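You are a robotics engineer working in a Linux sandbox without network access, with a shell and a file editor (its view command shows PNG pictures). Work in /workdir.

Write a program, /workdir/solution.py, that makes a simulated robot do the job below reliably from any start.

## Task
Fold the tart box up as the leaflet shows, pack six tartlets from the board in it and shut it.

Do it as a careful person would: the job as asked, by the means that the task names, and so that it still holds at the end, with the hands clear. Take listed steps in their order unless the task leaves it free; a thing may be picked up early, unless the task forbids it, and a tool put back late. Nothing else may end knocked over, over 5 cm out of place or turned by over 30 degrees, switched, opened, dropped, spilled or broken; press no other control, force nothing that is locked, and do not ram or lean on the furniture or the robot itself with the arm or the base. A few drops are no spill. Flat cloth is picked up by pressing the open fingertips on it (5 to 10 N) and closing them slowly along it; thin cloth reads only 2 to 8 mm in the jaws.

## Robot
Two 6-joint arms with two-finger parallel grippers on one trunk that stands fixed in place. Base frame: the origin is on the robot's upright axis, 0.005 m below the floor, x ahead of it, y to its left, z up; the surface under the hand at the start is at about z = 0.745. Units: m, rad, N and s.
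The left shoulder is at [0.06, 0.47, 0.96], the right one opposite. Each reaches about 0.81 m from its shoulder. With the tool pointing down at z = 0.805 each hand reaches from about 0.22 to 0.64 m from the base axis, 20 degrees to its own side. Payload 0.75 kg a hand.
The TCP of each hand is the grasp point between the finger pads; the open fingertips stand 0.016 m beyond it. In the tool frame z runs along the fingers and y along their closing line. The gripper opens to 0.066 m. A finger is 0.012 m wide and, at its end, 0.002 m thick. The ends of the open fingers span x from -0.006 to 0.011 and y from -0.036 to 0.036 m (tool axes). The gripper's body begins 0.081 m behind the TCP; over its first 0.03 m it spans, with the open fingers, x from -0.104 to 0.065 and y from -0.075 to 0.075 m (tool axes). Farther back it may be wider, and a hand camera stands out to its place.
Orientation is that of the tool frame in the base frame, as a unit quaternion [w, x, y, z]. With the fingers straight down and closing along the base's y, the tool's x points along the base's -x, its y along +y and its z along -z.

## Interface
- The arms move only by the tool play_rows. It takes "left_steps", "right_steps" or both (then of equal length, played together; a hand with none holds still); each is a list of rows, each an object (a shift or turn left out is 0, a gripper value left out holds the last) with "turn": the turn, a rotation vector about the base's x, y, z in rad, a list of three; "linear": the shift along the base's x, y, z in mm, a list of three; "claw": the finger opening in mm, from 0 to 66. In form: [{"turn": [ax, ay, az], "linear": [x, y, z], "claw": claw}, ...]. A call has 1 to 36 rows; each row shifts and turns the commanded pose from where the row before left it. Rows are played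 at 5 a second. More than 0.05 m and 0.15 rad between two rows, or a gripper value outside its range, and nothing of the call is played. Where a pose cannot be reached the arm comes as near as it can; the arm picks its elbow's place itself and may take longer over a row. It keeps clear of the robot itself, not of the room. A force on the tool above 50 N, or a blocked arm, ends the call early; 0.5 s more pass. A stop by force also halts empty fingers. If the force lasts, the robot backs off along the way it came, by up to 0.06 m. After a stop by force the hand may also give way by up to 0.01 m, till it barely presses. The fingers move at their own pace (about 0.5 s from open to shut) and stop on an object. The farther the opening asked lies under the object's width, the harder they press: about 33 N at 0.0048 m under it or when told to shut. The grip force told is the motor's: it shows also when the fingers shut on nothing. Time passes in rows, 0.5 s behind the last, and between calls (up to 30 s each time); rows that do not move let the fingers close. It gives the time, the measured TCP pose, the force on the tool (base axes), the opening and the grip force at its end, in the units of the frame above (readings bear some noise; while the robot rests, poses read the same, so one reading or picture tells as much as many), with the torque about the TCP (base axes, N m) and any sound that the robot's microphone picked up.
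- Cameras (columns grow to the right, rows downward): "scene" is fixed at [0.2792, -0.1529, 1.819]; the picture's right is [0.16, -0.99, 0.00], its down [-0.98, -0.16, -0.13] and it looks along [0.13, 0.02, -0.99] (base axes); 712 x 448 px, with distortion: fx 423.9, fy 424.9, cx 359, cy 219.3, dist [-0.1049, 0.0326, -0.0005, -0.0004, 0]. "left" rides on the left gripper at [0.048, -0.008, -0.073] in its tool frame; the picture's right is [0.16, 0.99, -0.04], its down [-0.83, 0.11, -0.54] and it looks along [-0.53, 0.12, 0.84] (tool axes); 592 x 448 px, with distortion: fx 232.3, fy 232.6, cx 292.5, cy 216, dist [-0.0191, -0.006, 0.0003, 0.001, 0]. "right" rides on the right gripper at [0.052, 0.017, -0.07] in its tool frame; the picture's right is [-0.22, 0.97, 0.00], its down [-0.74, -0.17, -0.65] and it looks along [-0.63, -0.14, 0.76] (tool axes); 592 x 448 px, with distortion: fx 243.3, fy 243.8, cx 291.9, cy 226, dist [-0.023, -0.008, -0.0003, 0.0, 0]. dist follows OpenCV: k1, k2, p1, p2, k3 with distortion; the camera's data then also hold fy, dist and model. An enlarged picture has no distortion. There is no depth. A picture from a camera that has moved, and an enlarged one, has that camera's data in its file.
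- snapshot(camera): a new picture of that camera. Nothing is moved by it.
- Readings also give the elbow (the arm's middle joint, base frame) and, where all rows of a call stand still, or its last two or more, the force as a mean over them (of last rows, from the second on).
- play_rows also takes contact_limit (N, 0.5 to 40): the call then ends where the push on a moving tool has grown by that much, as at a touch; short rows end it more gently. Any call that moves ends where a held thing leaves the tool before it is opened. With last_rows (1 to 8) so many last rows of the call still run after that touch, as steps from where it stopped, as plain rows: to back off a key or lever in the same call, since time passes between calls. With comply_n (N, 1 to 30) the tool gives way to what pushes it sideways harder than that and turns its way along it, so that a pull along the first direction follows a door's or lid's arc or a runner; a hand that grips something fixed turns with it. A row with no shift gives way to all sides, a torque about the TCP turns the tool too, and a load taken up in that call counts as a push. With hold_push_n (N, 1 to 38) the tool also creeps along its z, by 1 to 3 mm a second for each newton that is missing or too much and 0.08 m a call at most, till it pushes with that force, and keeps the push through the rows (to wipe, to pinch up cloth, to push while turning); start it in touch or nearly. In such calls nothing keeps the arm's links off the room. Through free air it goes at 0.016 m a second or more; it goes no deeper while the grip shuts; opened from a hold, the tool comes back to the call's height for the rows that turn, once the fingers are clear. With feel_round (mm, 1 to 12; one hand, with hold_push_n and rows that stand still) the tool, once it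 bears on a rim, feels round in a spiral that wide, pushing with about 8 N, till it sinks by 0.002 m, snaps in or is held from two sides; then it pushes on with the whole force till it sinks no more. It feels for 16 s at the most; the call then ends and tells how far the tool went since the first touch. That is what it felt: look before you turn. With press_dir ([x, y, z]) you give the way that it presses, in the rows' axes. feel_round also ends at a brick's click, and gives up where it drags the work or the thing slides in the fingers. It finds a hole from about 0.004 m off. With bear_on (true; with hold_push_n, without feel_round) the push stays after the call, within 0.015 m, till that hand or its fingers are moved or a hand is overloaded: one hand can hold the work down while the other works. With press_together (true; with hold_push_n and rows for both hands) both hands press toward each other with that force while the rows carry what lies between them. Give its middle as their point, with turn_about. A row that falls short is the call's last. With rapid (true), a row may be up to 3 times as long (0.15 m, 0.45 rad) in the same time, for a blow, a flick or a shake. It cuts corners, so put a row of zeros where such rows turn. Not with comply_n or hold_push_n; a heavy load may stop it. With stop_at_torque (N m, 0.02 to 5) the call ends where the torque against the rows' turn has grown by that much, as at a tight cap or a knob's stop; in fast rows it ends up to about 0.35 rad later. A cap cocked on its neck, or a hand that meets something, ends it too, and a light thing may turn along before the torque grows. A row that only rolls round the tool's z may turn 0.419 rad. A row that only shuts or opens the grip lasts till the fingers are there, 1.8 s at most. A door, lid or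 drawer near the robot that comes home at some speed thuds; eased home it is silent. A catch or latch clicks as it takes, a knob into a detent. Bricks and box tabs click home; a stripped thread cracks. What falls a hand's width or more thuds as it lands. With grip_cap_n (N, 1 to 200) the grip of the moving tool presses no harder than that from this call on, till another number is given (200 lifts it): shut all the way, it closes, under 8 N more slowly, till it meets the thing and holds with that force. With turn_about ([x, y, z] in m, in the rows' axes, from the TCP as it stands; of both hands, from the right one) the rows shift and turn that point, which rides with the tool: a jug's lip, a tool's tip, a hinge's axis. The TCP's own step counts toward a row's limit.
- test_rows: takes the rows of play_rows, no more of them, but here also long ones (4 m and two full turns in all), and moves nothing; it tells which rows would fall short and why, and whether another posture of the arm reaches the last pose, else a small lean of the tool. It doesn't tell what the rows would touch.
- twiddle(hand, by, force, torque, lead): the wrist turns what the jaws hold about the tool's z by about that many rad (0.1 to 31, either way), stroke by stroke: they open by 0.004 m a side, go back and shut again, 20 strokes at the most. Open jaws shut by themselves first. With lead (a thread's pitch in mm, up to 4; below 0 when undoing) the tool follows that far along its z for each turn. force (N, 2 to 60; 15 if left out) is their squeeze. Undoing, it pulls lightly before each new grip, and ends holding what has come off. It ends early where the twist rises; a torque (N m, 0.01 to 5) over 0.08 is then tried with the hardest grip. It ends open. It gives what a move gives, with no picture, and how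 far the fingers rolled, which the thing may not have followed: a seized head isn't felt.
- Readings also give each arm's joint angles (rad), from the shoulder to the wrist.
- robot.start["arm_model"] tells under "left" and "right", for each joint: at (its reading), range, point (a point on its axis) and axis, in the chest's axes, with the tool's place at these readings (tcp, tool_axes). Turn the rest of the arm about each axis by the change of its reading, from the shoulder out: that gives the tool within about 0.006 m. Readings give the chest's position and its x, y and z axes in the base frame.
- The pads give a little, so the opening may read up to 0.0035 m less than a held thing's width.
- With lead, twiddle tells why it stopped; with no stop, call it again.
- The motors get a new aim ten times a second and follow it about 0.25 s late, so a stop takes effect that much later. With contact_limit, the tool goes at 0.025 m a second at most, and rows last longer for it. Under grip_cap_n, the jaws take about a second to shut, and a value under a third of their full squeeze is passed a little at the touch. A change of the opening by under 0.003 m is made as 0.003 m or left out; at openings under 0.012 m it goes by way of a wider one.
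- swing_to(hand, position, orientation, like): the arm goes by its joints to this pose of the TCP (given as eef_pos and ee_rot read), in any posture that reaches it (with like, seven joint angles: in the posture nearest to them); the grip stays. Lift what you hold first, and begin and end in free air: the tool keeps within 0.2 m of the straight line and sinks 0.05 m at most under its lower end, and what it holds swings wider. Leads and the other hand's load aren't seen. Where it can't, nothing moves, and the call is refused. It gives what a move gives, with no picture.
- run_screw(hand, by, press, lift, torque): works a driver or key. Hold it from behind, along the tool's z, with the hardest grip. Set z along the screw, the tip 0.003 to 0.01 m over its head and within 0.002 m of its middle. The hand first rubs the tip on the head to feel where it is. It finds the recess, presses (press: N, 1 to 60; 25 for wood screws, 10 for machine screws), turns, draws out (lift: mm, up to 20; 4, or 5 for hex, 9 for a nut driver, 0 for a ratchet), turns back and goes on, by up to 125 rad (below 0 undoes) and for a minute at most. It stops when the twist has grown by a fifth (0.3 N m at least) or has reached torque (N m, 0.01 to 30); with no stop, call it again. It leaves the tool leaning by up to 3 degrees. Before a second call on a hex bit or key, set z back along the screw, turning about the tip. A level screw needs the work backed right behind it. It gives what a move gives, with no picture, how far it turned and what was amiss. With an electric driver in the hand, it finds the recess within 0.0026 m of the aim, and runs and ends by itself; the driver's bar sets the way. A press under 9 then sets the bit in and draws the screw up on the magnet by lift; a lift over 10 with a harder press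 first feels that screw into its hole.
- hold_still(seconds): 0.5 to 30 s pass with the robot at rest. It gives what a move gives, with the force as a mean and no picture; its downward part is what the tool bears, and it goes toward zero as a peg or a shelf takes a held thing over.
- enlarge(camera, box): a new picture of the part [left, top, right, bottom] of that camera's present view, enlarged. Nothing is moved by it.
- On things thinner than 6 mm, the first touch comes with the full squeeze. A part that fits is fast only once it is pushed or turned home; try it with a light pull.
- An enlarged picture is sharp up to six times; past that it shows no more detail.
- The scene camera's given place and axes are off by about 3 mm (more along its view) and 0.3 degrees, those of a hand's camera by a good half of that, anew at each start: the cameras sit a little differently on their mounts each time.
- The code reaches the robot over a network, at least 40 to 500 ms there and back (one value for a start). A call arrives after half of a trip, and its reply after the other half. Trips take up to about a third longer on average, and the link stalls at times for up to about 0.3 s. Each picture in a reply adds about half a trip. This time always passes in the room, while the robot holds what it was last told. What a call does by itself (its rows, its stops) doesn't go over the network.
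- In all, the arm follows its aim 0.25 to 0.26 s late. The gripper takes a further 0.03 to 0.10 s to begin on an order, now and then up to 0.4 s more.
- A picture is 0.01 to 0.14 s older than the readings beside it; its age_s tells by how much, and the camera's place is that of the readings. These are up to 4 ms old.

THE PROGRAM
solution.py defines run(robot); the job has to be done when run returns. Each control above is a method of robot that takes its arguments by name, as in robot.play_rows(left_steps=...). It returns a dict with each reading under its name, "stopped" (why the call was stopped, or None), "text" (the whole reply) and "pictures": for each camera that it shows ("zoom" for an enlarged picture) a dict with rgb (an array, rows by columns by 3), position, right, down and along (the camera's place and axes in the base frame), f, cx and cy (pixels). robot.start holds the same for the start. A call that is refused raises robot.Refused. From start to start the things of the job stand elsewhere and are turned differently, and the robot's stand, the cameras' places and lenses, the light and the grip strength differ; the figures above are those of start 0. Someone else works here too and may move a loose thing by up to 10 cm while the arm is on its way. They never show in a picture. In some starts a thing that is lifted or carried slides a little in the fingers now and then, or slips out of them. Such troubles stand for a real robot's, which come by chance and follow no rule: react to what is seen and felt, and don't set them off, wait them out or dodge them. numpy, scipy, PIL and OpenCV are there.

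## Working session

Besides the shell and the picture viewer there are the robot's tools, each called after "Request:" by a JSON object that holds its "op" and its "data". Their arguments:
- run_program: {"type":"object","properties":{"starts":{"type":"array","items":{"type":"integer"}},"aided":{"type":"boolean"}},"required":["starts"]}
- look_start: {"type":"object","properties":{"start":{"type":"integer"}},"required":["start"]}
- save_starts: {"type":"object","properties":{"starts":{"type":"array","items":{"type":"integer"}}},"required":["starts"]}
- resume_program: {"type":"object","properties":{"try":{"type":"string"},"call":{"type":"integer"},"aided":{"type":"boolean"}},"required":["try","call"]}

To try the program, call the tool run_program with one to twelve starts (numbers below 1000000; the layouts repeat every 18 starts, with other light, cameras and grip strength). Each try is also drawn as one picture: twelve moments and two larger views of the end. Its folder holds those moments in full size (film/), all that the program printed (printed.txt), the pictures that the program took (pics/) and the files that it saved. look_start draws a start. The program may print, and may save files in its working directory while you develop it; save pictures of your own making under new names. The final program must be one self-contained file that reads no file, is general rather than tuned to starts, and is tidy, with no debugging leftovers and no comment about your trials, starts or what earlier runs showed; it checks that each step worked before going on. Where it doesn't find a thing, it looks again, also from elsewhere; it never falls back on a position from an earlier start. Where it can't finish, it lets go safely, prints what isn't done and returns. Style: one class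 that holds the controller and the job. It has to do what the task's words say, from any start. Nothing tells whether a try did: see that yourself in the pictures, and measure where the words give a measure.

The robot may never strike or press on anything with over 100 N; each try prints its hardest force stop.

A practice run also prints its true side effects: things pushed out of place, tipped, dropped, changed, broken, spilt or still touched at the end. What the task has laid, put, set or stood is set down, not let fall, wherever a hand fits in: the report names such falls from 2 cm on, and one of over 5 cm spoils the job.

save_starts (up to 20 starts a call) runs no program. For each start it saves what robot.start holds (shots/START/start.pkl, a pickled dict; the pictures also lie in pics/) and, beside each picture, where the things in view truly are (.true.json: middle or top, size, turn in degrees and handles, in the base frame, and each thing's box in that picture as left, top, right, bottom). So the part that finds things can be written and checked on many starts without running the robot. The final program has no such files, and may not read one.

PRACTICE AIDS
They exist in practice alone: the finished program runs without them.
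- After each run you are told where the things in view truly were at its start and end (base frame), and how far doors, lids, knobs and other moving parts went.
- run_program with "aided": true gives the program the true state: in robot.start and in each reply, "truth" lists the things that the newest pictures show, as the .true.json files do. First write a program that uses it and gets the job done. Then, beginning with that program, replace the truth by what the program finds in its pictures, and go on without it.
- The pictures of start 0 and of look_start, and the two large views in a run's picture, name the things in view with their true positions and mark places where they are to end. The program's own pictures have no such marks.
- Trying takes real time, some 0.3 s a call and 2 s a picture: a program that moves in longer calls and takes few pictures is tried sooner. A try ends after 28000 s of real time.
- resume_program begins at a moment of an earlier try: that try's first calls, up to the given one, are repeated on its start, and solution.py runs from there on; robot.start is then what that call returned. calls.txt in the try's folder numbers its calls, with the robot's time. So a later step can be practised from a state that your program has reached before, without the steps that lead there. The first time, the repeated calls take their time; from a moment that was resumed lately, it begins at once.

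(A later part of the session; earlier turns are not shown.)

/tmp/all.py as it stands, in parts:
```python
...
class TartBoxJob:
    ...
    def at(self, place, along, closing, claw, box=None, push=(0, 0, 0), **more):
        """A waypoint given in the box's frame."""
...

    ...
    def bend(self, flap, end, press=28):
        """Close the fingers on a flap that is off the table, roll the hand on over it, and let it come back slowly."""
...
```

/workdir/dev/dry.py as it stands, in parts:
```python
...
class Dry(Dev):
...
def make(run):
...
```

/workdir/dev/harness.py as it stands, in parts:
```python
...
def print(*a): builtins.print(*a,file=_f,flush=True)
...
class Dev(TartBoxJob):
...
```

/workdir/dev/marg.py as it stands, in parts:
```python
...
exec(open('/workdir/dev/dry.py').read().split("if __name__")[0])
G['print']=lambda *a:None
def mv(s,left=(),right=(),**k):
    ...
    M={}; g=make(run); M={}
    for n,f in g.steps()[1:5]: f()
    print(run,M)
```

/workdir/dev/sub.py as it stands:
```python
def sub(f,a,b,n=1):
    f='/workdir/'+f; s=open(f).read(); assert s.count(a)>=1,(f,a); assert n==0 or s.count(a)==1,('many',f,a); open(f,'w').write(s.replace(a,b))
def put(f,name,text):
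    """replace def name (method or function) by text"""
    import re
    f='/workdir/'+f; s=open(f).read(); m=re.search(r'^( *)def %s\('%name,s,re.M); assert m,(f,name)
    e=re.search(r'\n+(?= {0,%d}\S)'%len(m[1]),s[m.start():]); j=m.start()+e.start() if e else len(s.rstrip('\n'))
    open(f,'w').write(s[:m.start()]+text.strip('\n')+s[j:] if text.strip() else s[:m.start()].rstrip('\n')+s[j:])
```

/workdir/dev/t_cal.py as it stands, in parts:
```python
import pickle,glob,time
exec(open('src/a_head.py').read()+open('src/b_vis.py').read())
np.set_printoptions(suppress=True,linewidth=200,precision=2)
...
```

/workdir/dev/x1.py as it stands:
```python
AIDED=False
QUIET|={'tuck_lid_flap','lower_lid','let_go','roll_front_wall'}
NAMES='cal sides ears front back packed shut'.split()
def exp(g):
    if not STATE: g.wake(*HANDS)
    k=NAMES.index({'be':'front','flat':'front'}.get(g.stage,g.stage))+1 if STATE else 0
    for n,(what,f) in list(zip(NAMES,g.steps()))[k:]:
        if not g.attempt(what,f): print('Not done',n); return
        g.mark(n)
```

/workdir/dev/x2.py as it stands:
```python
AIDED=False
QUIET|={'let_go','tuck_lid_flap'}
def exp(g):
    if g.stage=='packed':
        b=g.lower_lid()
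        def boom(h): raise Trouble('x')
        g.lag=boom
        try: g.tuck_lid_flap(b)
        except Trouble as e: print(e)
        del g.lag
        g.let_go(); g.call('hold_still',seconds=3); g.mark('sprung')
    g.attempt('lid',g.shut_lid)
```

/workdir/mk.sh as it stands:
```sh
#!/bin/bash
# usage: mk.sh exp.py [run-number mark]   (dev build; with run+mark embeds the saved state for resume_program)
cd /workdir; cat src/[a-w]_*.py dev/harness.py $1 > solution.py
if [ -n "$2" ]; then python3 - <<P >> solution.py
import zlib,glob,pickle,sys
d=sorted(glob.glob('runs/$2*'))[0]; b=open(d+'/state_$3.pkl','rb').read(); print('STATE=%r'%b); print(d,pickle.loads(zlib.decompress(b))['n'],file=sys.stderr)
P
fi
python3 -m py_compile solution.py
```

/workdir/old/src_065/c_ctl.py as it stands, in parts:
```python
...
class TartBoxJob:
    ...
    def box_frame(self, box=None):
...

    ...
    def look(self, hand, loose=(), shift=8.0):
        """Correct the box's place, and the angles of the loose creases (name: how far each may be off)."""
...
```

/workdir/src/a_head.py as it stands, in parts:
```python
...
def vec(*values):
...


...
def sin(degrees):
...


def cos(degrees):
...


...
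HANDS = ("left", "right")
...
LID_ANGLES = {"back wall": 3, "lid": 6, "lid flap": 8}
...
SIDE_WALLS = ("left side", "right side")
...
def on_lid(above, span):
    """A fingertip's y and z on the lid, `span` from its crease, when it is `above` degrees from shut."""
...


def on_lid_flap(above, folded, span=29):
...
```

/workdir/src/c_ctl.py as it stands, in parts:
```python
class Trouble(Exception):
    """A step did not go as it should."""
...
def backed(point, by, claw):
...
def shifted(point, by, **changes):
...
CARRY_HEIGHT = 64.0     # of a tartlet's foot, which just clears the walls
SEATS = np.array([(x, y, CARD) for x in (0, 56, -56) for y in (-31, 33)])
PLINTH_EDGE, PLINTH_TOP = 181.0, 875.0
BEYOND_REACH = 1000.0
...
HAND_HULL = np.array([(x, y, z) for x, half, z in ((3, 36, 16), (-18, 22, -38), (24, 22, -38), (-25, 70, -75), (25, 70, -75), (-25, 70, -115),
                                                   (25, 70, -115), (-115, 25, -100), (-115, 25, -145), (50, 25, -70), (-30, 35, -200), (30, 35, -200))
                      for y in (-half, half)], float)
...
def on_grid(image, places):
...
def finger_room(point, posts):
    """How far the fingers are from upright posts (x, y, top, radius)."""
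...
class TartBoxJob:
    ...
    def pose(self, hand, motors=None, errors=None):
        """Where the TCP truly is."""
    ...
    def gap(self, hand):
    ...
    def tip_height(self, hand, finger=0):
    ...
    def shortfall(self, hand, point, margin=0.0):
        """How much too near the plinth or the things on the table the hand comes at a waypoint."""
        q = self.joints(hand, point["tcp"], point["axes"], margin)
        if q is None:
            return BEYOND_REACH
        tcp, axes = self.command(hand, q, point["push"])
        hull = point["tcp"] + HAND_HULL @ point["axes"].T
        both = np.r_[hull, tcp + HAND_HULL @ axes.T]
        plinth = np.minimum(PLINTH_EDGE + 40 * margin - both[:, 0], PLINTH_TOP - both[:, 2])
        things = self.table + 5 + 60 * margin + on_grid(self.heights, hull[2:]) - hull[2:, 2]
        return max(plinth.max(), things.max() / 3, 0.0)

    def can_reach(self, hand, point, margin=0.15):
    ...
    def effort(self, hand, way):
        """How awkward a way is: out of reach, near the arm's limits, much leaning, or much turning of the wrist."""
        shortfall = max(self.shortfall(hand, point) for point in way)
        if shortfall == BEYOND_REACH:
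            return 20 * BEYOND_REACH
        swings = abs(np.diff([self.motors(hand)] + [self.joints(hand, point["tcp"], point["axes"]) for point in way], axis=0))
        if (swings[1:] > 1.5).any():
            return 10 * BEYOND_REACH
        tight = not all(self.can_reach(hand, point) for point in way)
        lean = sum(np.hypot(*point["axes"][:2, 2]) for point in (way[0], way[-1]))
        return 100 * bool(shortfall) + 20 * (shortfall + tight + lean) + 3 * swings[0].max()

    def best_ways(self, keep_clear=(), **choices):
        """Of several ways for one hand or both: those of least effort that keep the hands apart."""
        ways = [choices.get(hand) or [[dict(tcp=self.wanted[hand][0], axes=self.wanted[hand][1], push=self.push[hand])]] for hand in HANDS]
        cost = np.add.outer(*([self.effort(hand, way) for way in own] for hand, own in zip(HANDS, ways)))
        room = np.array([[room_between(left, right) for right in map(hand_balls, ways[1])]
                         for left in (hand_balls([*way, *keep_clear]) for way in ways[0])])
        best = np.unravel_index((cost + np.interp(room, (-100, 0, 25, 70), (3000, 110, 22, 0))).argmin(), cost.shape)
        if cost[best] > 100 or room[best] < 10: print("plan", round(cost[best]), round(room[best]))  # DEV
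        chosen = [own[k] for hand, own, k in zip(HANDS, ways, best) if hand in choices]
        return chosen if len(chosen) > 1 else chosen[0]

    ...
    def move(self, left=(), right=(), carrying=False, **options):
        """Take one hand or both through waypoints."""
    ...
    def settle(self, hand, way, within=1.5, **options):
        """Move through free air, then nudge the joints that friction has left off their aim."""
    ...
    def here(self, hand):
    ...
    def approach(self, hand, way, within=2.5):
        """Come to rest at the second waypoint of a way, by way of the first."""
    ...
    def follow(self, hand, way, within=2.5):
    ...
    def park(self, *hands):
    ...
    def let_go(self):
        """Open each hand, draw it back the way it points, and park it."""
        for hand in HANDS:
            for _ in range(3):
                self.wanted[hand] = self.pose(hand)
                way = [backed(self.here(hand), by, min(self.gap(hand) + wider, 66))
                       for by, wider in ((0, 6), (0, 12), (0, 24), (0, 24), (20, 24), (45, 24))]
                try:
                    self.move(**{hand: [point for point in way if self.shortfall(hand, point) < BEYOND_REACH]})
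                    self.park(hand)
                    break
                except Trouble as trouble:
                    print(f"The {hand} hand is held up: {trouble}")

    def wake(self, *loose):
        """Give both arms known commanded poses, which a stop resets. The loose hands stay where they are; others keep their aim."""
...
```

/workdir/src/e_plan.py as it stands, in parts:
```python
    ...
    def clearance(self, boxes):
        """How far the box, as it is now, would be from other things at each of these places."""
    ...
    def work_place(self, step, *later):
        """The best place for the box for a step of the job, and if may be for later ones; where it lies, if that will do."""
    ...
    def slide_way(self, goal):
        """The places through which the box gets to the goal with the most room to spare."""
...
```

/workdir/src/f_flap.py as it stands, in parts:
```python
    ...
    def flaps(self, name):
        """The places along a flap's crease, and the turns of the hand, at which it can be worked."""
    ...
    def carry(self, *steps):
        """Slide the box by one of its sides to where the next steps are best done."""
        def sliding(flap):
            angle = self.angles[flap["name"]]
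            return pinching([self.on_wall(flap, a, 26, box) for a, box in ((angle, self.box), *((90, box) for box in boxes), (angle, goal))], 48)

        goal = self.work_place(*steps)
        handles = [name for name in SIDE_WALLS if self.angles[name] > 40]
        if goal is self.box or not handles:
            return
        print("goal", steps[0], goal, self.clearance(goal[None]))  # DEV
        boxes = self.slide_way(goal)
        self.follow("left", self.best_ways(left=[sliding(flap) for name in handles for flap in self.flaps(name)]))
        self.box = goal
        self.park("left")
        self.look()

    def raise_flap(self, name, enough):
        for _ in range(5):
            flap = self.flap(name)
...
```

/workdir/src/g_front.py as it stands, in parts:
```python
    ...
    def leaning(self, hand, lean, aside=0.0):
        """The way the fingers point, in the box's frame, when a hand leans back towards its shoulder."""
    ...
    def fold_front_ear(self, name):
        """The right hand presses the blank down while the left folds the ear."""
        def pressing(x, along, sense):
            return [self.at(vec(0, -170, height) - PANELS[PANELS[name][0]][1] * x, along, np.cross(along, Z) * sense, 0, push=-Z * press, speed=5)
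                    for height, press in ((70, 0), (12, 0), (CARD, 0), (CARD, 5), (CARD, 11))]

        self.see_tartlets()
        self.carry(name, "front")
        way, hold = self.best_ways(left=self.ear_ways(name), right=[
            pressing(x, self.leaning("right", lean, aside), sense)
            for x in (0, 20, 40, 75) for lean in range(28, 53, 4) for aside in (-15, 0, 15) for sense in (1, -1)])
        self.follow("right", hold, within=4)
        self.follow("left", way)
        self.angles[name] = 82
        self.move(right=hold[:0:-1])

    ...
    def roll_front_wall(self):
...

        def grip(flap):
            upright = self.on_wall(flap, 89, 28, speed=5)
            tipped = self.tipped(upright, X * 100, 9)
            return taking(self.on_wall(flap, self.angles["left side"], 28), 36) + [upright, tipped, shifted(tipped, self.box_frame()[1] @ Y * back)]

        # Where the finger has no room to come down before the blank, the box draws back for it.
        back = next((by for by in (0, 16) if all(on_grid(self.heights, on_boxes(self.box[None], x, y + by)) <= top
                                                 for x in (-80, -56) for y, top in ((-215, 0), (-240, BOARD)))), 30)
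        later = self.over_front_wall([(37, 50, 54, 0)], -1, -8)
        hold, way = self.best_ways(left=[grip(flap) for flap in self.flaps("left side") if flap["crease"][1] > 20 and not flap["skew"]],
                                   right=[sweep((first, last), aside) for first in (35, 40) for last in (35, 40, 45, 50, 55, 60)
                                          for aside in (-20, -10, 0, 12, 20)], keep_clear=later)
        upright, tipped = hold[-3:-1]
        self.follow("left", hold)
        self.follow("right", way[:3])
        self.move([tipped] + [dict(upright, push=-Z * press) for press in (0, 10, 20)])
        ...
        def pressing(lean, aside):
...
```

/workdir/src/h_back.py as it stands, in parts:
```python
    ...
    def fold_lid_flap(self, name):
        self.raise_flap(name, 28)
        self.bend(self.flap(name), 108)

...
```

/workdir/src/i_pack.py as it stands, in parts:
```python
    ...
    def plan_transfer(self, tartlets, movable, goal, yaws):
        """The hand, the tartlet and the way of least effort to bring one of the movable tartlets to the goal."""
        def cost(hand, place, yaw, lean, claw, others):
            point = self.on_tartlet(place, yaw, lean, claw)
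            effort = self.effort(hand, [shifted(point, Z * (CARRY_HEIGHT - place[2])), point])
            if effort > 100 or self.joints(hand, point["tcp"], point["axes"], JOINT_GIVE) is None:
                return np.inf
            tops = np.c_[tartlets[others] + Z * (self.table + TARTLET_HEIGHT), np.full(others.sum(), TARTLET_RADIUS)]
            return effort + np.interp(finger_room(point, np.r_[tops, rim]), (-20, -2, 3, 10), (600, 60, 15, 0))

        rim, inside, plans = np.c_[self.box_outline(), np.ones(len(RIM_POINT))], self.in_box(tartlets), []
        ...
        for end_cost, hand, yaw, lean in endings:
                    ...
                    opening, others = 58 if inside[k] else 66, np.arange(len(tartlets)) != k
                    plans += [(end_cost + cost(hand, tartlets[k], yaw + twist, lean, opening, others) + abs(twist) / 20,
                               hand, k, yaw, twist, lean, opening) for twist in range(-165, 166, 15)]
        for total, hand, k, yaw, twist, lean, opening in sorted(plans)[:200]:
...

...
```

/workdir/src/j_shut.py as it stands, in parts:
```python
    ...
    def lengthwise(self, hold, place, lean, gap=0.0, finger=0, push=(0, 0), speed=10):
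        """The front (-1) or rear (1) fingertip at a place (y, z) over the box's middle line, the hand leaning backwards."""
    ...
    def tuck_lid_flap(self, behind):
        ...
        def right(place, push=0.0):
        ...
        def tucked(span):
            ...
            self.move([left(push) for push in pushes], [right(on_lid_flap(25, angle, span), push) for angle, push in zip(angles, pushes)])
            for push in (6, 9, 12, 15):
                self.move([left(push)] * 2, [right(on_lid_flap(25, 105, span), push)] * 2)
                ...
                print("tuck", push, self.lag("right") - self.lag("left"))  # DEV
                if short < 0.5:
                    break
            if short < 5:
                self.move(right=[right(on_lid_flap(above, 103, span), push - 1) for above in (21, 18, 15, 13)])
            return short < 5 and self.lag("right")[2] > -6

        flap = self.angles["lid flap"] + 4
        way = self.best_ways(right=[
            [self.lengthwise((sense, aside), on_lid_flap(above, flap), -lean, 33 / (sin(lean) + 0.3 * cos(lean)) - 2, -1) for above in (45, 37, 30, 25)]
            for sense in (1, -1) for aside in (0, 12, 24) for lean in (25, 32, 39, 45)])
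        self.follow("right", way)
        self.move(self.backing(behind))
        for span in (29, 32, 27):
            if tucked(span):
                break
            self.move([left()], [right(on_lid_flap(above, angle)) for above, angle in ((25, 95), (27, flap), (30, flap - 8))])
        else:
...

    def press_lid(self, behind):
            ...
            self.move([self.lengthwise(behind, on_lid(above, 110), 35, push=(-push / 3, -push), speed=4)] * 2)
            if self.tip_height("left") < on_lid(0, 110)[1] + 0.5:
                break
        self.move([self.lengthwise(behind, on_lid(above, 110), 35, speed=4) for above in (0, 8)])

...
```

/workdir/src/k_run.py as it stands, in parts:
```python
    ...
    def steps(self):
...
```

```bash
cd /workdir && sed -E 's/\)\([-0-9. ]+\)/)/' runs/119_start119/out.txt | cut -c1-170 | sed -n '/mark sprung/,$p'
```

```text
== mark sprung 511 t=1307
513 look (-6 -9 0) bw~47 l~31 lf~55 349/76 bw=45 lf=73 l=34
518 look (-1 -1 -0)  262/69 box=(1 2 0) bw=44
521 lower_lid: L(0.7 14.8 133.3) F(-5 3 2) g0.0/24 bw=81 lf=72 l=52
523 lower_lid: L(0.8 -11.5 102.4) F(-4 3 3) g0.0/24 bw=90 l=62
524 look (1 -0 0) bw~91 l~60 lf~58 194/74 box=(-0 2 0)
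529 tucked: L(8.4 104.7 27.8) F(-1 15 3) g0.0/24 R(12.4 -72.3 103.8) F(-9 -25 12) g33.0/0 box=(10 6 2) rbe=89 bw=83 lf=76 l=67 lbe=89
530 tucked: L(8.5 104.7 27.8) F(-1 16 3) g0.0/24 R(12.6 -72.2 104.0) F(-8 -25 11) g33.1/0 
tuck 6 [ -4.   14.9 -13.9]
531 tucked: L(8.6 104.8 27.8) F(-2 16 4) g0.0/24 R(12.3 -71.1 104.7) F(-9 -25 11) g33.0/0 lf=77
tuck 9 [ -3.7  14.  -14.6]
532 tucked: L(8.6 104.7 27.8) F(-4 21 3) g0.0/24 R(12.6 -70.8 105.4) F(-6 -25 11) g33.0/0 l=66
tuck 12 [ -4.   13.6 -15.3]
533 tucked: L(8.7 104.7 27.8) F(-3 21 1) g0.0/24 R(12.5 -67.2 110.0) F(-3 -22 12) g33.3/0 lf=80 l=64
tuck 15 [ -3.7  10.2 -20. ]
535 tucked: L(0.4 85.4 28.9) F(-3 3 2) g0.0/24 R(-12.2 -62.3 85.0) F(-7 -10 2) g33.9/0 box=(3 -15 2) rbe=90 bw=81 lf=73 l=42 lbe=90
536 tucked: L(0.4 85.4 28.9) F(-3 2 2) g0.0/24 R(-12.1 -62.3 85.1) F(-6 -10 1) g33.9/0 
tuck 6 [ 12.3 -15.3   2.9]
537 tucked: R(-12.9 -69.1 50.2) F(2 2 2) g33.9/0 
539 look (3 -6 3) bw~90 l~73 lf~109 131/124 box=(-0 -9 -1) bw=78 l=45
542 press_lid: L(17.3 -20.8 77.8) F(-3 10 19) g0.0/24 box=(15 -71 -2) bw=91 lf=-32 l=51
543 press_lid: L(18.1 -22.3 77.1) F(-6 13 23) g0.0/24 box=(16 -72 -2) rbe=91 lf=-33 l=52 lbe=91
544 press_lid: L(19.0 -23.6 76.7) F(-7 14 30) g0.0/24 box=(18 -73 -1) rbe=92 lf=-34 lbe=92
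545 press_lid: L(19.8 -24.5 76.6) F(-6 14 32) g0.0/24 box=(19 -73 -1) rbe=94 lbe=94
546 press_lid: L(19.9 -24.8 76.5) F(-5 14 33) g0.0/24 rbe=95 lbe=95
547 press_lid: L(20.0 -25.0 76.3) F(-6 16 35) g0.0/24 box=(19 -74 -1)
548 press_lid: L(20.2 -25.5 76.1) F(-4 16 38) g0.0/24 rbe=97 lf=-35 lbe=97
549 press_lid: L(15.7 -21.3 77.6) F(6 -0 2) g0.0/24 box=(17 -74 -1) rbe=91 bw=88 lf=-26 l=53 lbe=90
Trouble lid: the lid springs open
search 69 371
search 93 339
search 93 339
Trouble lid: the box is not to be seen
search 71 368
search 90 345
search 90 345
Trouble lid: the box is not to be seen
== mark end 584 t=1443
```

```bash
cd /workdir && python3 - <<'E'
exec(open('dev/sub.py').read())
sub('src/c_ctl.py','''        """Open each hand, draw it back the way it points, and park it."""
''','''        """Stop pushing, open each hand, draw it back the way it points, and park it."""
        self.wake(*HANDS)
        self.push = {hand: np.zeros(3) for hand in HANDS}
''')
sub('src/j_shut.py','''            if short < 5:
                self.move(right=''','''            if short < -10:
                raise Trouble("the finger has lost the lid's flap")
            if short < 5:
                self.move(right=''')
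sub('src/j_shut.py','''        flap = self.angles["lid flap"] + 4
        way = self.best_ways(right=[
            [self.lengthwise((sense, aside), on_lid_flap(above, flap), -lean, 33 / (sin(lean) + 0.3 * cos(lean)) - 2, -1) for above in (45, 37, 30, 25)]
            for sense in (1, -1) for aside in (0, 12, 24) for lean in (25, 32, 39, 45)])
        self.follow("right", way)
''','''        way = self.best_ways(right=[
            [self.lengthwise((sense, aside), on_lid_flap(above, 62), -lean, 33 / (sin(lean) + 0.3 * cos(lean)) - 2, -1) for above in (50, 40, 25, 13)]
            for sense in (1, -1) for aside in (0, 12, 24) for lean in (25, 32, 39, 45)])
        self.approach("right", [shifted(point, self.box_frame()[1] @ vec(0, -35, 0)) for point in way])
        self.look({**LID_ANGLES, "lid flap": 15}, ["right"])
        flap = self.angles["lid flap"] + 5
        self.settle("right", [right(on_lid_flap(36, flap))], 2.5)
        self.move(right=[right(on_lid_flap(above, flap)) for above in (30, 25)])
''')
sub('src/j_shut.py','''            if self.tip_height("left") < on_lid(0, 110)[1] + 0.5:
                break
''','''            ajar = self.tip_height("left") - on_lid(0, 110)[1]
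            if not 0.5 < ajar < 18:
                break
''')
E
sed -i 's/        g.let_go(); g.call/        g.move(right=[shifted(g.here("right"),Y*9,push=Y*9)]); g.let_go(); g.call/' dev/x2.py; ./mk.sh dev/x2.py 111_start119 packed
```

```text
runs/111_start119 488
```

Request:
{"op": "resume_program", "data": {"try": "111_start119", "call": 488, "aided": true}}

```text
start 119: the program crashed; ended at 1280 s after 15 calls; force stops 0; side effects: tart box lid is still touched; picture: runs/120_start119/film.png
truly, at the start (base frame, m): tart box middle [0.281, 0.369, 0.748], turned 6.0 degrees; tartlet middle [0.422, 0.06, 0.77], turned 175.0 degrees; tart box inside top [0.281, 0.371, 0.75], turned 6.0 degrees; tartlet middle [0.357, 0.06, 0.77], turned -124.0 degrees; tartlet middle [0.434, -0.024, 0.77], turned -164.0 degrees; tartlet middle [0.526, -0.032, 0.77], turned 154.0 degrees; tartlet middle [0.492, 0.055, 0.77], turned -32.0 degrees; tartlet middle [0.365, -0.023, 0.77], turned -73.0 degrees; box leaflet middle [0.6, 0.385, 0.88], turned -87.0 degrees; tart box right side middle [0.4, 0.381, 0.748], turned to 0.0 degrees (shut 90.0, open 0.0); tart box right back ear middle [0.389, 0.491, 0.748], turned to 0.0 degrees (shut 90.0, open 0.0); board middle [0.432, 0.008, 0.753], turned -88.0 degrees; tart box right front ear middle [0.411, 0.27, 0.748], turned to -0.0 degrees (shut 90.0, open 0.0); tart box back wall middle [0.27, 0.479, 0.748], turned to -0.0 degrees (shut 90.0, open 0.0); tart box front wall middle [0.292, 0.26, 0.748], turned to -0.0 degrees (shut 90.0, open 0.0); tart box right lid wing middle [0.368, 0.598, 0.748], turned to 0.0 degrees (shut 90.0, open 0.0)
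truly, at the end (base frame, m): tart box middle [0.392, 0.203, 0.748], turned -1.0 degrees; tartlet middle [0.394, 0.173, 0.761], turned 175.0 degrees; tartlet middle [0.448, 0.173, 0.761], turned -74.0 degrees; tartlet middle [0.341, 0.171, 0.761], turned -121.0 degrees; tartlet middle [0.336, 0.233, 0.761], turned 35.0 degrees; tart box lid middle [0.393, 0.218, 0.835], turned to 60.7 degrees (shut 90.0, open 0.0); tart box lid flap middle [0.392, 0.129, 0.865], turned to 55.7 degrees (shut 90.0, open 0.0); tart box left lid wing middle [0.302, 0.207, 0.82], turned to 93.7 degrees (shut 90.0, open 0.0); tart box wall top middle [0.392, 0.12, 0.796], turned to 88.6 degrees (shut 90.0, open 0.0); tart box back wall middle [0.393, 0.29, 0.772], turned to 90.5 degrees (shut 90.0, open 0.0); tart box front wall middle [0.392, 0.116, 0.772], turned to 89.4 degrees (shut 90.0, open 0.0); tart box right side middle [0.489, 0.202, 0.772], turned to 89.1 degrees (shut 90.0, open 0.0); tart box left side middle [0.296, 0.204, 0.772], turned to 89.1 degrees (shut 90.0, open 0.0); tart box left back ear middle [0.323, 0.287, 0.772], turned to 90.1 degrees (shut 90.0, open 0.0); tart box left front ear middle [0.324, 0.12, 0.772], turned to 89.6 degrees (shut 90.0, open 0.0); board middle [0.432, 0.008, 0.753], turned -88.0 degrees
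truly, parts that move: tart box right side turns from 90 (shut) to 0 (open) degrees: 0 at the start, 0 to 89.1 on the way, 89.1 at the end; tart box right back ear turns from 90 (shut) to 0 (open) degrees: 0 at the start, 0 to 90.9 on the way, 90.9 at the end; tart box right front ear turns from 90 (shut) to 0 (open) degrees: -0 at the start, -0 to -0 on the way, -0 at the end; tart box back wall turns from 90 (shut) to 0 (open) degrees: -0 at the start, -0 to 90.6 on the way, 90.5 at the end; tart box front wall turns from 90 (shut) to 0 (open) degrees: -0 at the start, -0 to 89.4 on the way, 89.4 at the end; tart box right lid wing turns from 90 (shut) to 0 (open) degrees: 0 at the start, 0 to 93.7 on the way, 93.7 at the end; tart box lid flap turns from 90 (shut) to 0 (open) degrees: 49 at the start, 49 to 55.7 on the way, 55.7 at the end; tart box left lid wing turns from 90 (shut) to 0 (open) degrees: 93.8 at the start, 93.7 to 93.8 on the way, 93.7 at the end
Traceback (most recent call last):
  File "solution.py", line 1805, in run
    finally: g.mark('end'); pickle.dump(g.log,open('log.pkl','wb')); pickle.dump(SERVO,open('servo.pkl','wb'))
             ~~~~~~^^^^^^^
  File "solution.py", line 1793, in mark
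    def mark(s,name): open('state_%s.pkl'%name,'wb').write(zlib.compress(pickle.dumps({**s.state(),**{k:np.minimum(s.__dict__[k],250).astype(s.__dict__[k].dtype).round() for k in ('heights','support','board') if k in s.__dict__},'stage':name}))); print('== mark',name,s.n,'t=%.0f'%s.reading['time'])
                                                                                         ~~~~~~~^^
  File "solution.py", line 1774, in state
    def state(s): return pickle.loads(pickle.dumps({k:v for k,v in s.__dict__.items() if k not in('overview','robot','log','reading','heights','room','support','board')}))
                                      ~~~~~~~~~~~~^^^^^^^^^^^^^^^^^^^^^^^^^^^^^^^^^^^^^^^^^^^^^^^^^^^^^^^^^^^^^^^^^^^^^^^^^^^^^^^^^^^^^^^^^^^^^^^^^^^^^^^^^^^^^^^^^^^^^^^^
AttributeError: Can't get local object 'exp.<locals>.boom'
```

```bash
cd /workdir && sed -E 's/\)\([-0-9. ]+\)/)/' runs/120_start119/out.txt | cut -c1-170 | head -50
```

```text
494 look (0 -1 0)  241/66 
497 lower_lid: L(1.5 16.2 132.1) F(-6 5 2) g0.0/23 bw=91 lf=56 l=39
499 lower_lid: L(1.3 -10.6 101.6) F(-6 4 3) g0.0/23 bw=90 l=61
500 look (0 -3 -1) bw~92 l~59 lf~56 187/80 
k=s.looking,motors={h:s.motors(h) for h in HANDS},gaps={h:s.gap(h) for h in HANDS}))
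                                                                                                                                                                 ~~~~~~~^^
  File "solution.py", line 1774, in state
    def state(s): return pickle.loads(pickle.dumps({k:v for k,v in s.__dict__.items() if k not in('overview','robot','log','reading','heights','room','support','board')})
                                      ~~~~~~~~~~~~^^^^^^^^^^^^^^^^^^^^^^^^^^^^^^^^^^^^^^^^^^^^^^^^^^^^^^^^^^^^^^^^^^^^^^^^^^^^^^^^^^^^^^^^^^^^^^^^^^^^^^^^^^^^^^^^^^^^^^^^
AttributeError: Can't get local object 'exp.<locals>.boom'
```

```bash
cd /workdir && python3 - <<'E'
exec(open('dev/sub.py').read())
sub('src/c_ctl.py','''        self.wake(*HANDS)
        self.push = {hand: np.zeros(3) for hand in HANDS}
        for hand in HANDS:
            for _ in range(3):
                self.wanted[hand] = self.pose(hand)
                way = [backed(self.here(hand), by, min(self.gap(hand) + wider, 66))
                       for by, wider in ((0, 6), (0, 12), (0, 24), (0, 24), (20, 24), (45, 24))]
                try:
                    self.move(**{hand: [point for point in way if self.shortfall(hand, point) < BEYOND_REACH]})
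''','''        def staying(hand):
            self.wanted[hand] = self.pose(hand)
            return self.here(hand)

        for hand in HANDS:
            for _ in range(3):
                ways = {other: [staying(other)] for other in HANDS if self.push[other].any()}
                way = [backed(staying(hand), by, min(self.gap(hand) + wider, 66))
                       for by, wider in ((0, 6), (0, 12), (0, 24), (0, 24), (20, 24), (45, 24))]
                ways[hand] = [point for point in way if self.shortfall(hand, point) < BEYOND_REACH]
                try:
                    self.move(**ways)
''')
sub('dev/x2.py',"def boom(h): raise Trouble('x')\n        g.lag=boom","def boom(s,h): raise Trouble('x')\n        Dev.lag=boom")
sub('dev/x2.py',"del g.lag","del Dev.lag")
E
./mk.sh dev/x2.py 111_start119 packed
```

```text
runs/111_start119 488
```

Request:
{"op": "resume_program", "data": {"try": "111_start119", "call": 488, "aided": true}}

```text
start 119: the program ran to its end; ended at 1392 s after 64 calls; force stops 0; side effects: none; picture: runs/121_start119/film.png
truly, at the start (base frame, m): tart box middle [0.281, 0.369, 0.748], turned 6.0 degrees; tartlet middle [0.422, 0.06, 0.77], turned 175.0 degrees; tart box inside top [0.281, 0.371, 0.75], turned 6.0 degrees; tartlet middle [0.357, 0.06, 0.77], turned -124.0 degrees; tartlet middle [0.434, -0.024, 0.77], turned -164.0 degrees; tartlet middle [0.526, -0.032, 0.77], turned 154.0 degrees; tartlet middle [0.492, 0.055, 0.77], turned -32.0 degrees; tartlet middle [0.365, -0.023, 0.77], turned -73.0 degrees; box leaflet middle [0.6, 0.385, 0.88], turned -87.0 degrees; tart box right side middle [0.4, 0.381, 0.748], turned to 0.0 degrees (shut 90.0, open 0.0); tart box right back ear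 middle [0.389, 0.491, 0.748], turned to 0.0 degrees (shut 90.0, open 0.0); board middle [0.432, 0.008, 0.753], turned -88.0 degrees; tart box right front ear middle [0.411, 0.27, 0.748], turned to -0.0 degrees (shut 90.0, open 0.0); tart box back wall middle [0.27, 0.479, 0.748], turned to -0.0 degrees (shut 90.0, open 0.0); tart box front wall middle [0.292, 0.26, 0.748], turned to -0.0 degrees (shut 90.0, open 0.0); tart box right lid wing middle [0.368, 0.598, 0.748], turned to 0.0 degrees (shut 90.0, open 0.0)
truly, at the end (base frame, m): tart box middle [0.39, 0.184, 0.748], turned -2.0 degrees
truly, parts that move: tart box right side turns from 90 (shut) to 0 (open) degrees: 0 at the start, 0 to 89.1 on the way, 89.1 at the end; tart box right back ear turns from 90 (shut) to 0 (open) degrees: 0 at the start, 0 to 90.9 on the way, 90.9 at the end; tart box right front ear turns from 90 (shut) to 0 (open) degrees: -0 at the start, -0 to -0 on the way, -0 at the end; tart box back wall turns from 90 (shut) to 0 (open) degrees: -0 at the start, -0 to 90.6 on the way, 90.3 at the end; tart box front wall turns from 90 (shut) to 0 (open) degrees: -0 at the start, -0 to 89.4 on the way, 89.4 at the end; tart box right lid wing turns from 90 (shut) to 0 (open) degrees: 0 at the start, 0 to 93.7 on the way, 93.7 at the end; tart box lid flap turns from 90 (shut) to 0 (open) degrees: 49 at the start, 49 to 126.6 on the way, 90.3 at the end; tart box left lid wing turns from 90 (shut) to 0 (open) degrees: 93.8 at the start, 93.7 to 93.8 on the way, 93.7 at the end
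```

```bash
cd /workdir && sed -E 's/\)\([-0-9. ]+\)/)/' runs/121_start119/out.txt | cut -c1-170 | head -40
```

```text
494 look (0 0 1)  241/65 
497 lower_lid: L(0.9 16.5 132.0) F(-5 3 2) g0.0/23 bw=91 lf=56 l=39
499 lower_lid: L(1.0 -10.2 101.9) F(-6 3 3) g0.0/22 bw=90 l=60
500 look (1 -3 -1) bw~92 l~59 lf~61 186/83 
504 look (-0 -0 -0) bw~92 l~60 lf~57 354/125 
509 tucked: L(1.4 94.1 27.8) F(-3 7 -0) g0.0/22 R(1.2 -69.2 91.2) F(-6 -16 2) g36.2/1 lf=109 l=66
510 tucked: L(1.6 93.0 27.8) F(-1 6 -0) g0.0/22 R(1.1 -69.1 91.0) F(-7 -16 2) g36.2/1 lf=112
x
511 exp: R(-9.1 -35.6 114.4) F(-5 -14 2) g36.5/2 box=(-5 -4 -3) bw=88 lf=127 l=55
== mark sprung 516 t=1313
518 look (-4 -15 -2) bw~48 l~33 lf~56 318/73 box=(-0 2 -0) bw=46 lf=73 l=35
523 look (0 -1 0)  222/75 box=(1 2 1)
526 lower_lid: L(-1.0 14.2 132.8) F(-5 3 2) g0.0/24 box=0 bw=81 l=53
528 lower_lid: L(-1.2 -11.7 103.0) F(-4 2 3) g0.0/24 bw=89 l=62
529 look (1 -1 0) bw~91 l~61 lf~73 167/67 box=(0 2 0)
533 look (0 -0 -0) bw~91 l~62 lf~74 418/104 box=(-0 2 0)
539 tucked: L(1.6 91.7 27.8) F(-1 6 3) g0.0/24 R(-2.0 -64.1 93.6) F(-5 -12 2) g34.2/1 box=0 bw=90 lf=115 l=60
540 tucked: L(1.6 91.6 27.8) F(-2 7 3) g0.0/24 R(-2.0 -64.1 93.6) F(-6 -12 2) g34.2/1 
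tuck 6 [ 3.5 -6.8 -3.8]
541 tucked: R(-3.3 -70.5 58.2) F(1 -1 4) g34.6/2 lf=117 l=75
543 look (0 -3 0) bw~92 l~75 lf~98 238/30 box=(0 2 -0) lf=109 l=76
546 press_lid: L(0.9 -21.7 60.7) F(-3 3 4) g0.0/24 bw=91 lf=95 l=84
547 press_lid: L(0.7 -23.5 55.4) F(-2 3 3) g0.0/24 lf=93 l=86
548 press_lid: L(0.3 -23.7 49.6) F(-3 2 4) g0.0/24 lf=90 l=90
549 press_lid: L(1.4 -24.2 68.0) F(2 -3 -3) g0.0/24 
fit (90, 90, 90) 301 24
fit (53, 52, 55) 127 232
== mark end 552 t=1392
```

```bash
cd /workdir && python3 - <<'E'
exec(open('dev/sub.py').read())
sub('src/j_shut.py','for push in (6, 9, 12, 15):','for push in (6, 8, 11, 15):')
sub('src/j_shut.py','if short < 0.5:','if short < 2:')
sub('src/j_shut.py','if short < -10:','if short < -6 - push:')
sub('src/h_back.py','self.bend(self.flap(name), 108)','self.bend(self.flap(name), 113)')
sub('src/a_head.py','for y in (-31, 33)])','for y in (33, -31)])')
sub('src/g_front.py','''        def pressing(x, along, sense):
            return [self.at(vec(0, -170, height)''','''        def pressing(x, y, along, sense):
            return [self.at(vec(0, y, height)''')
sub('src/g_front.py','''            pressing(x, self.leaning("right", lean, aside), sense)
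            for x in (0, 20, 40, 75) for lean''','''            pressing(x, y, self.leaning("right", lean, aside), sense) for x, y in ((0, -170), (20, -170), (40, -170), (75, -170), (50, -146), (72, -146))
            for lean''')
sub('src/i_pack.py','''                    plans += [(end_cost + cost(hand, tartlets[k], yaw + twist, lean, opening, others) + abs(twist) / 20,
''','''                    passed = (np.linalg.norm(np.linspace(tartlets[k], goal, 40)[:, None] - tartlets[others], axis=2).min(0) < 42).sum()
                    plans += [(end_cost + cost(hand, tartlets[k], yaw + twist, lean, opening, others) + abs(twist) / 20 + 8 * passed,
''')
E
./mk.sh dev/x1.py; sed -i 's/for n,f in g.steps()\[1:5\]: f()/for n,f in g.steps()[1:4]: f()/' dev/marg.py;  time python3 dev/marg.py 111_start119 110_start47 2>&1 | tail -20; sed -n '/mark ears/,/take_over/p' runs/111_start119/out.txt | cut -c1-150
```

```text
111_start119 {'_front_earr': (-7, 34, [24, -38], 44), '_front_earl': (8, 105, [-25, -75], 8)}
110_start47 {'_front_earr': (-7, 34, [24, -38], 44)}
== mark ears 125 t=386
126 look (-0 -0 -0)  269/89 
goal front [384. 300.   5.] [8.]
131 look (6 1 -0)  288/80 rfe=79 fw=0
plan 20010 10
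Trouble folding the front wall: the right arm can't reach there
141 look (9 11 1)  282/98 fw=1 iw=1 wt=1
goal front [384. 300.   5.] [8.]
145 look (4 -0 -0)  297/75 
plan 63 8
154 look (3 4 1)  201/40 rfe=116 fw=91 iw=11 wt=71 lfe=104 ls=89
163 take_over_front_wall: L(55.7 -49.4 39.8)(55.6 -105.0 40.0) F(-2 1 7) g53.6/0 box=(-1 2 -0) rs=89 rfe=90 fw=90 iw=15 wt=94 lfe=95 ls=91Traceback (most recent call last):
  File "<stdin>", line 6, in <module>
  File "<string>", line 2, in sub
AssertionError: ('/workdir/src/a_head.py', 'for y in (-31, 33)])')

real	0m19.824s
user	0m19.488s
sys	0m0.188s
```

```bash
cd /workdir && grep -n "^SEATS" src/*; python3 - <<'E'
exec(open('dev/sub.py').read())
sub('src/c_ctl.py','for y in (-31, 33)])','for y in (33, -31)])')
sub('src/g_front.py','''        def pressing(x, along, sense):
            return [self.at(vec(0, -170, height)''','''        def pressing(x, y, along, sense):
            return [self.at(vec(0, y, height)''')
sub('src/g_front.py','''            pressing(x, self.leaning("right", lean, aside), sense)
            for x in (0, 20, 40, 75) for lean''','''            pressing(x, y, self.leaning("right", lean, aside), sense) for x, y in ((0, -170), (20, -170), (40, -170), (75, -170), (50, -146), (72, -146))
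            for lean''')
sub('src/i_pack.py','''                    plans += [(end_cost + cost(hand, tartlets[k], yaw + twist, lean, opening, others) + abs(twist) / 20,
''','''                    passed = (np.linalg.norm(np.linspace(tartlets[k], goal, 40)[:, None] - tartlets[others], axis=2).min(0) < 42).sum()
                    plans += [(end_cost + cost(hand, tartlets[k], yaw + twist, lean, opening, others) + abs(twist) / 20 + 8 * passed,
''')
E
./mk.sh dev/x1.py; sed -i "s/^G\['print'\]=lambda \*a:None//" dev/marg.py; time python3 dev/marg.py 111_start119 110_start47 2>&1 | tail -20
```

```text
src/c_ctl.py:47:SEATS = np.array([(x, y, CARD) for x in (0, 56, -56) for y in (-31, 33)])
goal right side [368. 300.   5.] [16.]
goal left side [392.  296.    7.5] [8.]
goal left front ear [380.  300.    7.5] [14.4]
plan 242 14
goal right front ear [376. 300.   5.] [14.4]
goal front [384.  304.    7.5] [16.]
111_start119 {'_front_earr': (-7, 34, [24, -38], 44), '_front_earl': (8, 105, [-25, -75], 8)}
goal right side [364. 320.   5.] [16.]
goal left side [388.  308.    7.5] [8.]
goal left front ear [380.  312.    7.5] [12.8]
plan 242 14
goal right front ear [364.  308.    2.5] [16.]
goal front [380.  316.    7.5] [16.]
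plan 74 10
110_start47 {'_front_earr': (-7, 34, [24, -38], 44)}
real	0m20.782s
user	0m20.892s
sys	0m0.084s
```

```bash
cd /workdir && cat > dev/marg2.py <<'E'
# true finger room to tartlets, per move
exec(open('/workdir/dev/dry.py').read().split("if __name__")[0])
G['print']=lambda *a:None
def mv(s,left=(),right=(),**k):
    fr=sys._getframe(1)
    while fr.f_code.co_name in('settle','travel','follow','approach','park'): fr=fr.f_back
    for h,w in zip(HANDS,(left,right)):
        for p in w:
            if P is None: continue
            m=finger_room(p,P); key=fr.f_code.co_name[-10:]+h[0]; o,B=s.box_frame()
            if m<M.get(key,(15,))[0]: M[key]=(round(m),((p['tcp']+p['axes']@p['tip']-o)@B).round().tolist(),round(np.degrees(np.arccos(-p['axes'][2,2]))))
    TartBoxJob.move(s,left,right,**k)
Dry.move=mv
for run in sys.argv[1:]:
    P=None; g=make(run); M={}
    L=pickle.load(open('/workdir/runs/%s/log.pkl'%run,'rb')); st=[e for e in L if e['look']][0]['state']
    P=np.array([(*(np.array(t['centre'][:2])*1000+st['t0'][:2]),g.table+34,25) for t in L[0]['state']['tarts']])
    for n,f in g.steps()[1:5]: f()
    print(run,len(P),M)
E
python3 dev/marg2.py 111_start{119,53,58,52} 110_start{47,45,121}; grep -n "t0" dev/dry.py | cut -c1-200
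```

```text
111_start119 6 {'_front_earr': (6, [40.0, -170.0, 12.0], 44), 'front_wallr': (5, [-68.0, -176.0, 9.0], 35)}
111_start53 6 {}
111_start58 6 {'front_wallr': (6, [-68.0, -176.0, 9.0], 35)}
111_start52 6 {'_front_earr': (3, [75.0, -170.0, 3.0], 28)}
110_start47 6 {'_front_earr': (3, [40.0, -170.0, 12.0], 44), 'front_wallr': (5, [-68.0, -176.0, 9.0], 35)}
110_start45 6 {'_front_earr': (15, [40.0, -170.0, 12.0], 32), 'front_wallr': (-1, [-68.0, -206.0, 9.0], 35)}
110_start121 6 {}
34:    for t in L[0]['state']['tarts']: g.heights[np.linalg.norm(GRID-np.array(t['centre'][:2])*1000-st['t0'][:2],axis=2)<35]=34
```

```bash
cd /workdir && python3 - <<'E'
exec(open('dev/sub.py').read())
sub('src/c_ctl.py','''        hull = point["tcp"] + HAND_HULL @ point["axes"].T
        both = np.r_[hull, tcp + HAND_HULL @ axes.T]
        plinth = np.minimum(PLINTH_EDGE + 40 * margin - both[:, 0], PLINTH_TOP - both[:, 2])
        things = self.table + 5 + 60 * margin + on_grid(self.heights, hull[2:]) - hull[2:, 2]
        return max(plinth.max(), things.max() / 3, 0.0)
''','''        hulls = np.r_[point["tcp"] + HAND_HULL @ point["axes"].T, tcp + HAND_HULL @ axes.T]
        plinth = np.minimum(PLINTH_EDGE + 40 * margin - hulls[:, 0], PLINTH_TOP - hulls[:, 2])
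        return max(plinth.max(), (5 + 60 * margin - self.headroom(point)) / 3, 0.0)

    def headroom(self, point):
        """How far the hand, but for its fingertips, is above the things on the table."""
        hull = point["tcp"] + HAND_HULL[2:] @ point["axes"].T
        return (hull[:, 2] - self.table - on_grid(self.heights, hull)).min()
''')
sub('src/c_ctl.py','''        tight = not all(self.can_reach(hand, point) for point in way)
''','''        tight = (not all(self.can_reach(hand, point) for point in way)) + np.interp(min(map(self.headroom, way)), (5, 14), (2, 0))
''')
sub('src/c_ctl.py','''  # DEV
        chosen = [''','''  # DEV
        if cost[best] >= 10 * BEYOND_REACH:
            raise Trouble("the box is out of reach")
        chosen = [''')
sub('src/g_front.py','for x in (-80, -56) for y, top','for x in (-98, -77, -56) for y, top')
sub('src/f_flap.py','''        goal = self.work_place(*steps)
        handles = [name for name in SIDE_WALLS if self.angles[name] > 40]
        if goal is self.box or not handles:
            return
        print("goal", steps[0], goal, self.clearance(goal[None]))  # DEV
        boxes = self.slide_way(goal)
        self.follow("left", self.best_ways(left=[sliding(flap) for name in handles for flap in self.flaps(name)]))
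        self.box = goal
        self.park("left")
        self.look()
''','''        handles = [name for name in SIDE_WALLS if self.angles[name] > 40]
        for _ in range(2):
            goal = self.work_place(*steps)
            if goal is self.box or not handles:
                return
            print("goal", steps[0], goal, self.clearance(goal[None]))  # DEV
            boxes = self.slide_way(goal)
            self.follow("left", self.best_ways(left=[sliding(flap) for name in handles for flap in self.flaps(name)]))
            self.box = goal
            self.park("left")
            self.look()
''')
E
./mk.sh dev/x1.py; python3 dev/marg2.py 111_start52 110_start45; python3 dev/dry.py 111_start119 | tail -8; cat st.sh
```

```text
111_start52 6 {'_front_earr': (3, [75.0, -170.0, 3.0], 28)}
110_start45 6 {'_front_earr': (13, [40.0, -170.0, 12.0], 36), 'front_wallr': (6, [-68.0, -176.0, 9.0], 35)}
   inspect:909 room -8
goal back [404. 208.  10.] [8.]
plan 246 110
   fold_back_ears:1355 room 70 l7/8
goal right lid wing [372.  204.    2.5] [16.]
goal left lid wing [380.  204.   -2.5] [16.]
goal back [388.  204.   -2.5] [16.]
dry ok, cpu 20 s, sim 956 s
#!/bin/bash
# st.sh run : one-line status per start
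for d in /workdir/runs/$1*; do echo "${d##*_}: $(grep -h '^== mark' $d/out.txt | tail -2 | head -1 | cut -d' ' -f3-) | $(grep -h '^TROUBLE\|^Trouble\|held up\|Error\|^REFUSED\|^Not done\|^Packing\|^Shutting' $d/out.txt | sed 's/ (the readings are from after the stop)//; s/; the commanded pose is now the measured one//; s/.run., .exp., //' | cut -c1-${2:-130} | uniq -c | tr -s ' ' | tr '\n' ';')"; done
```

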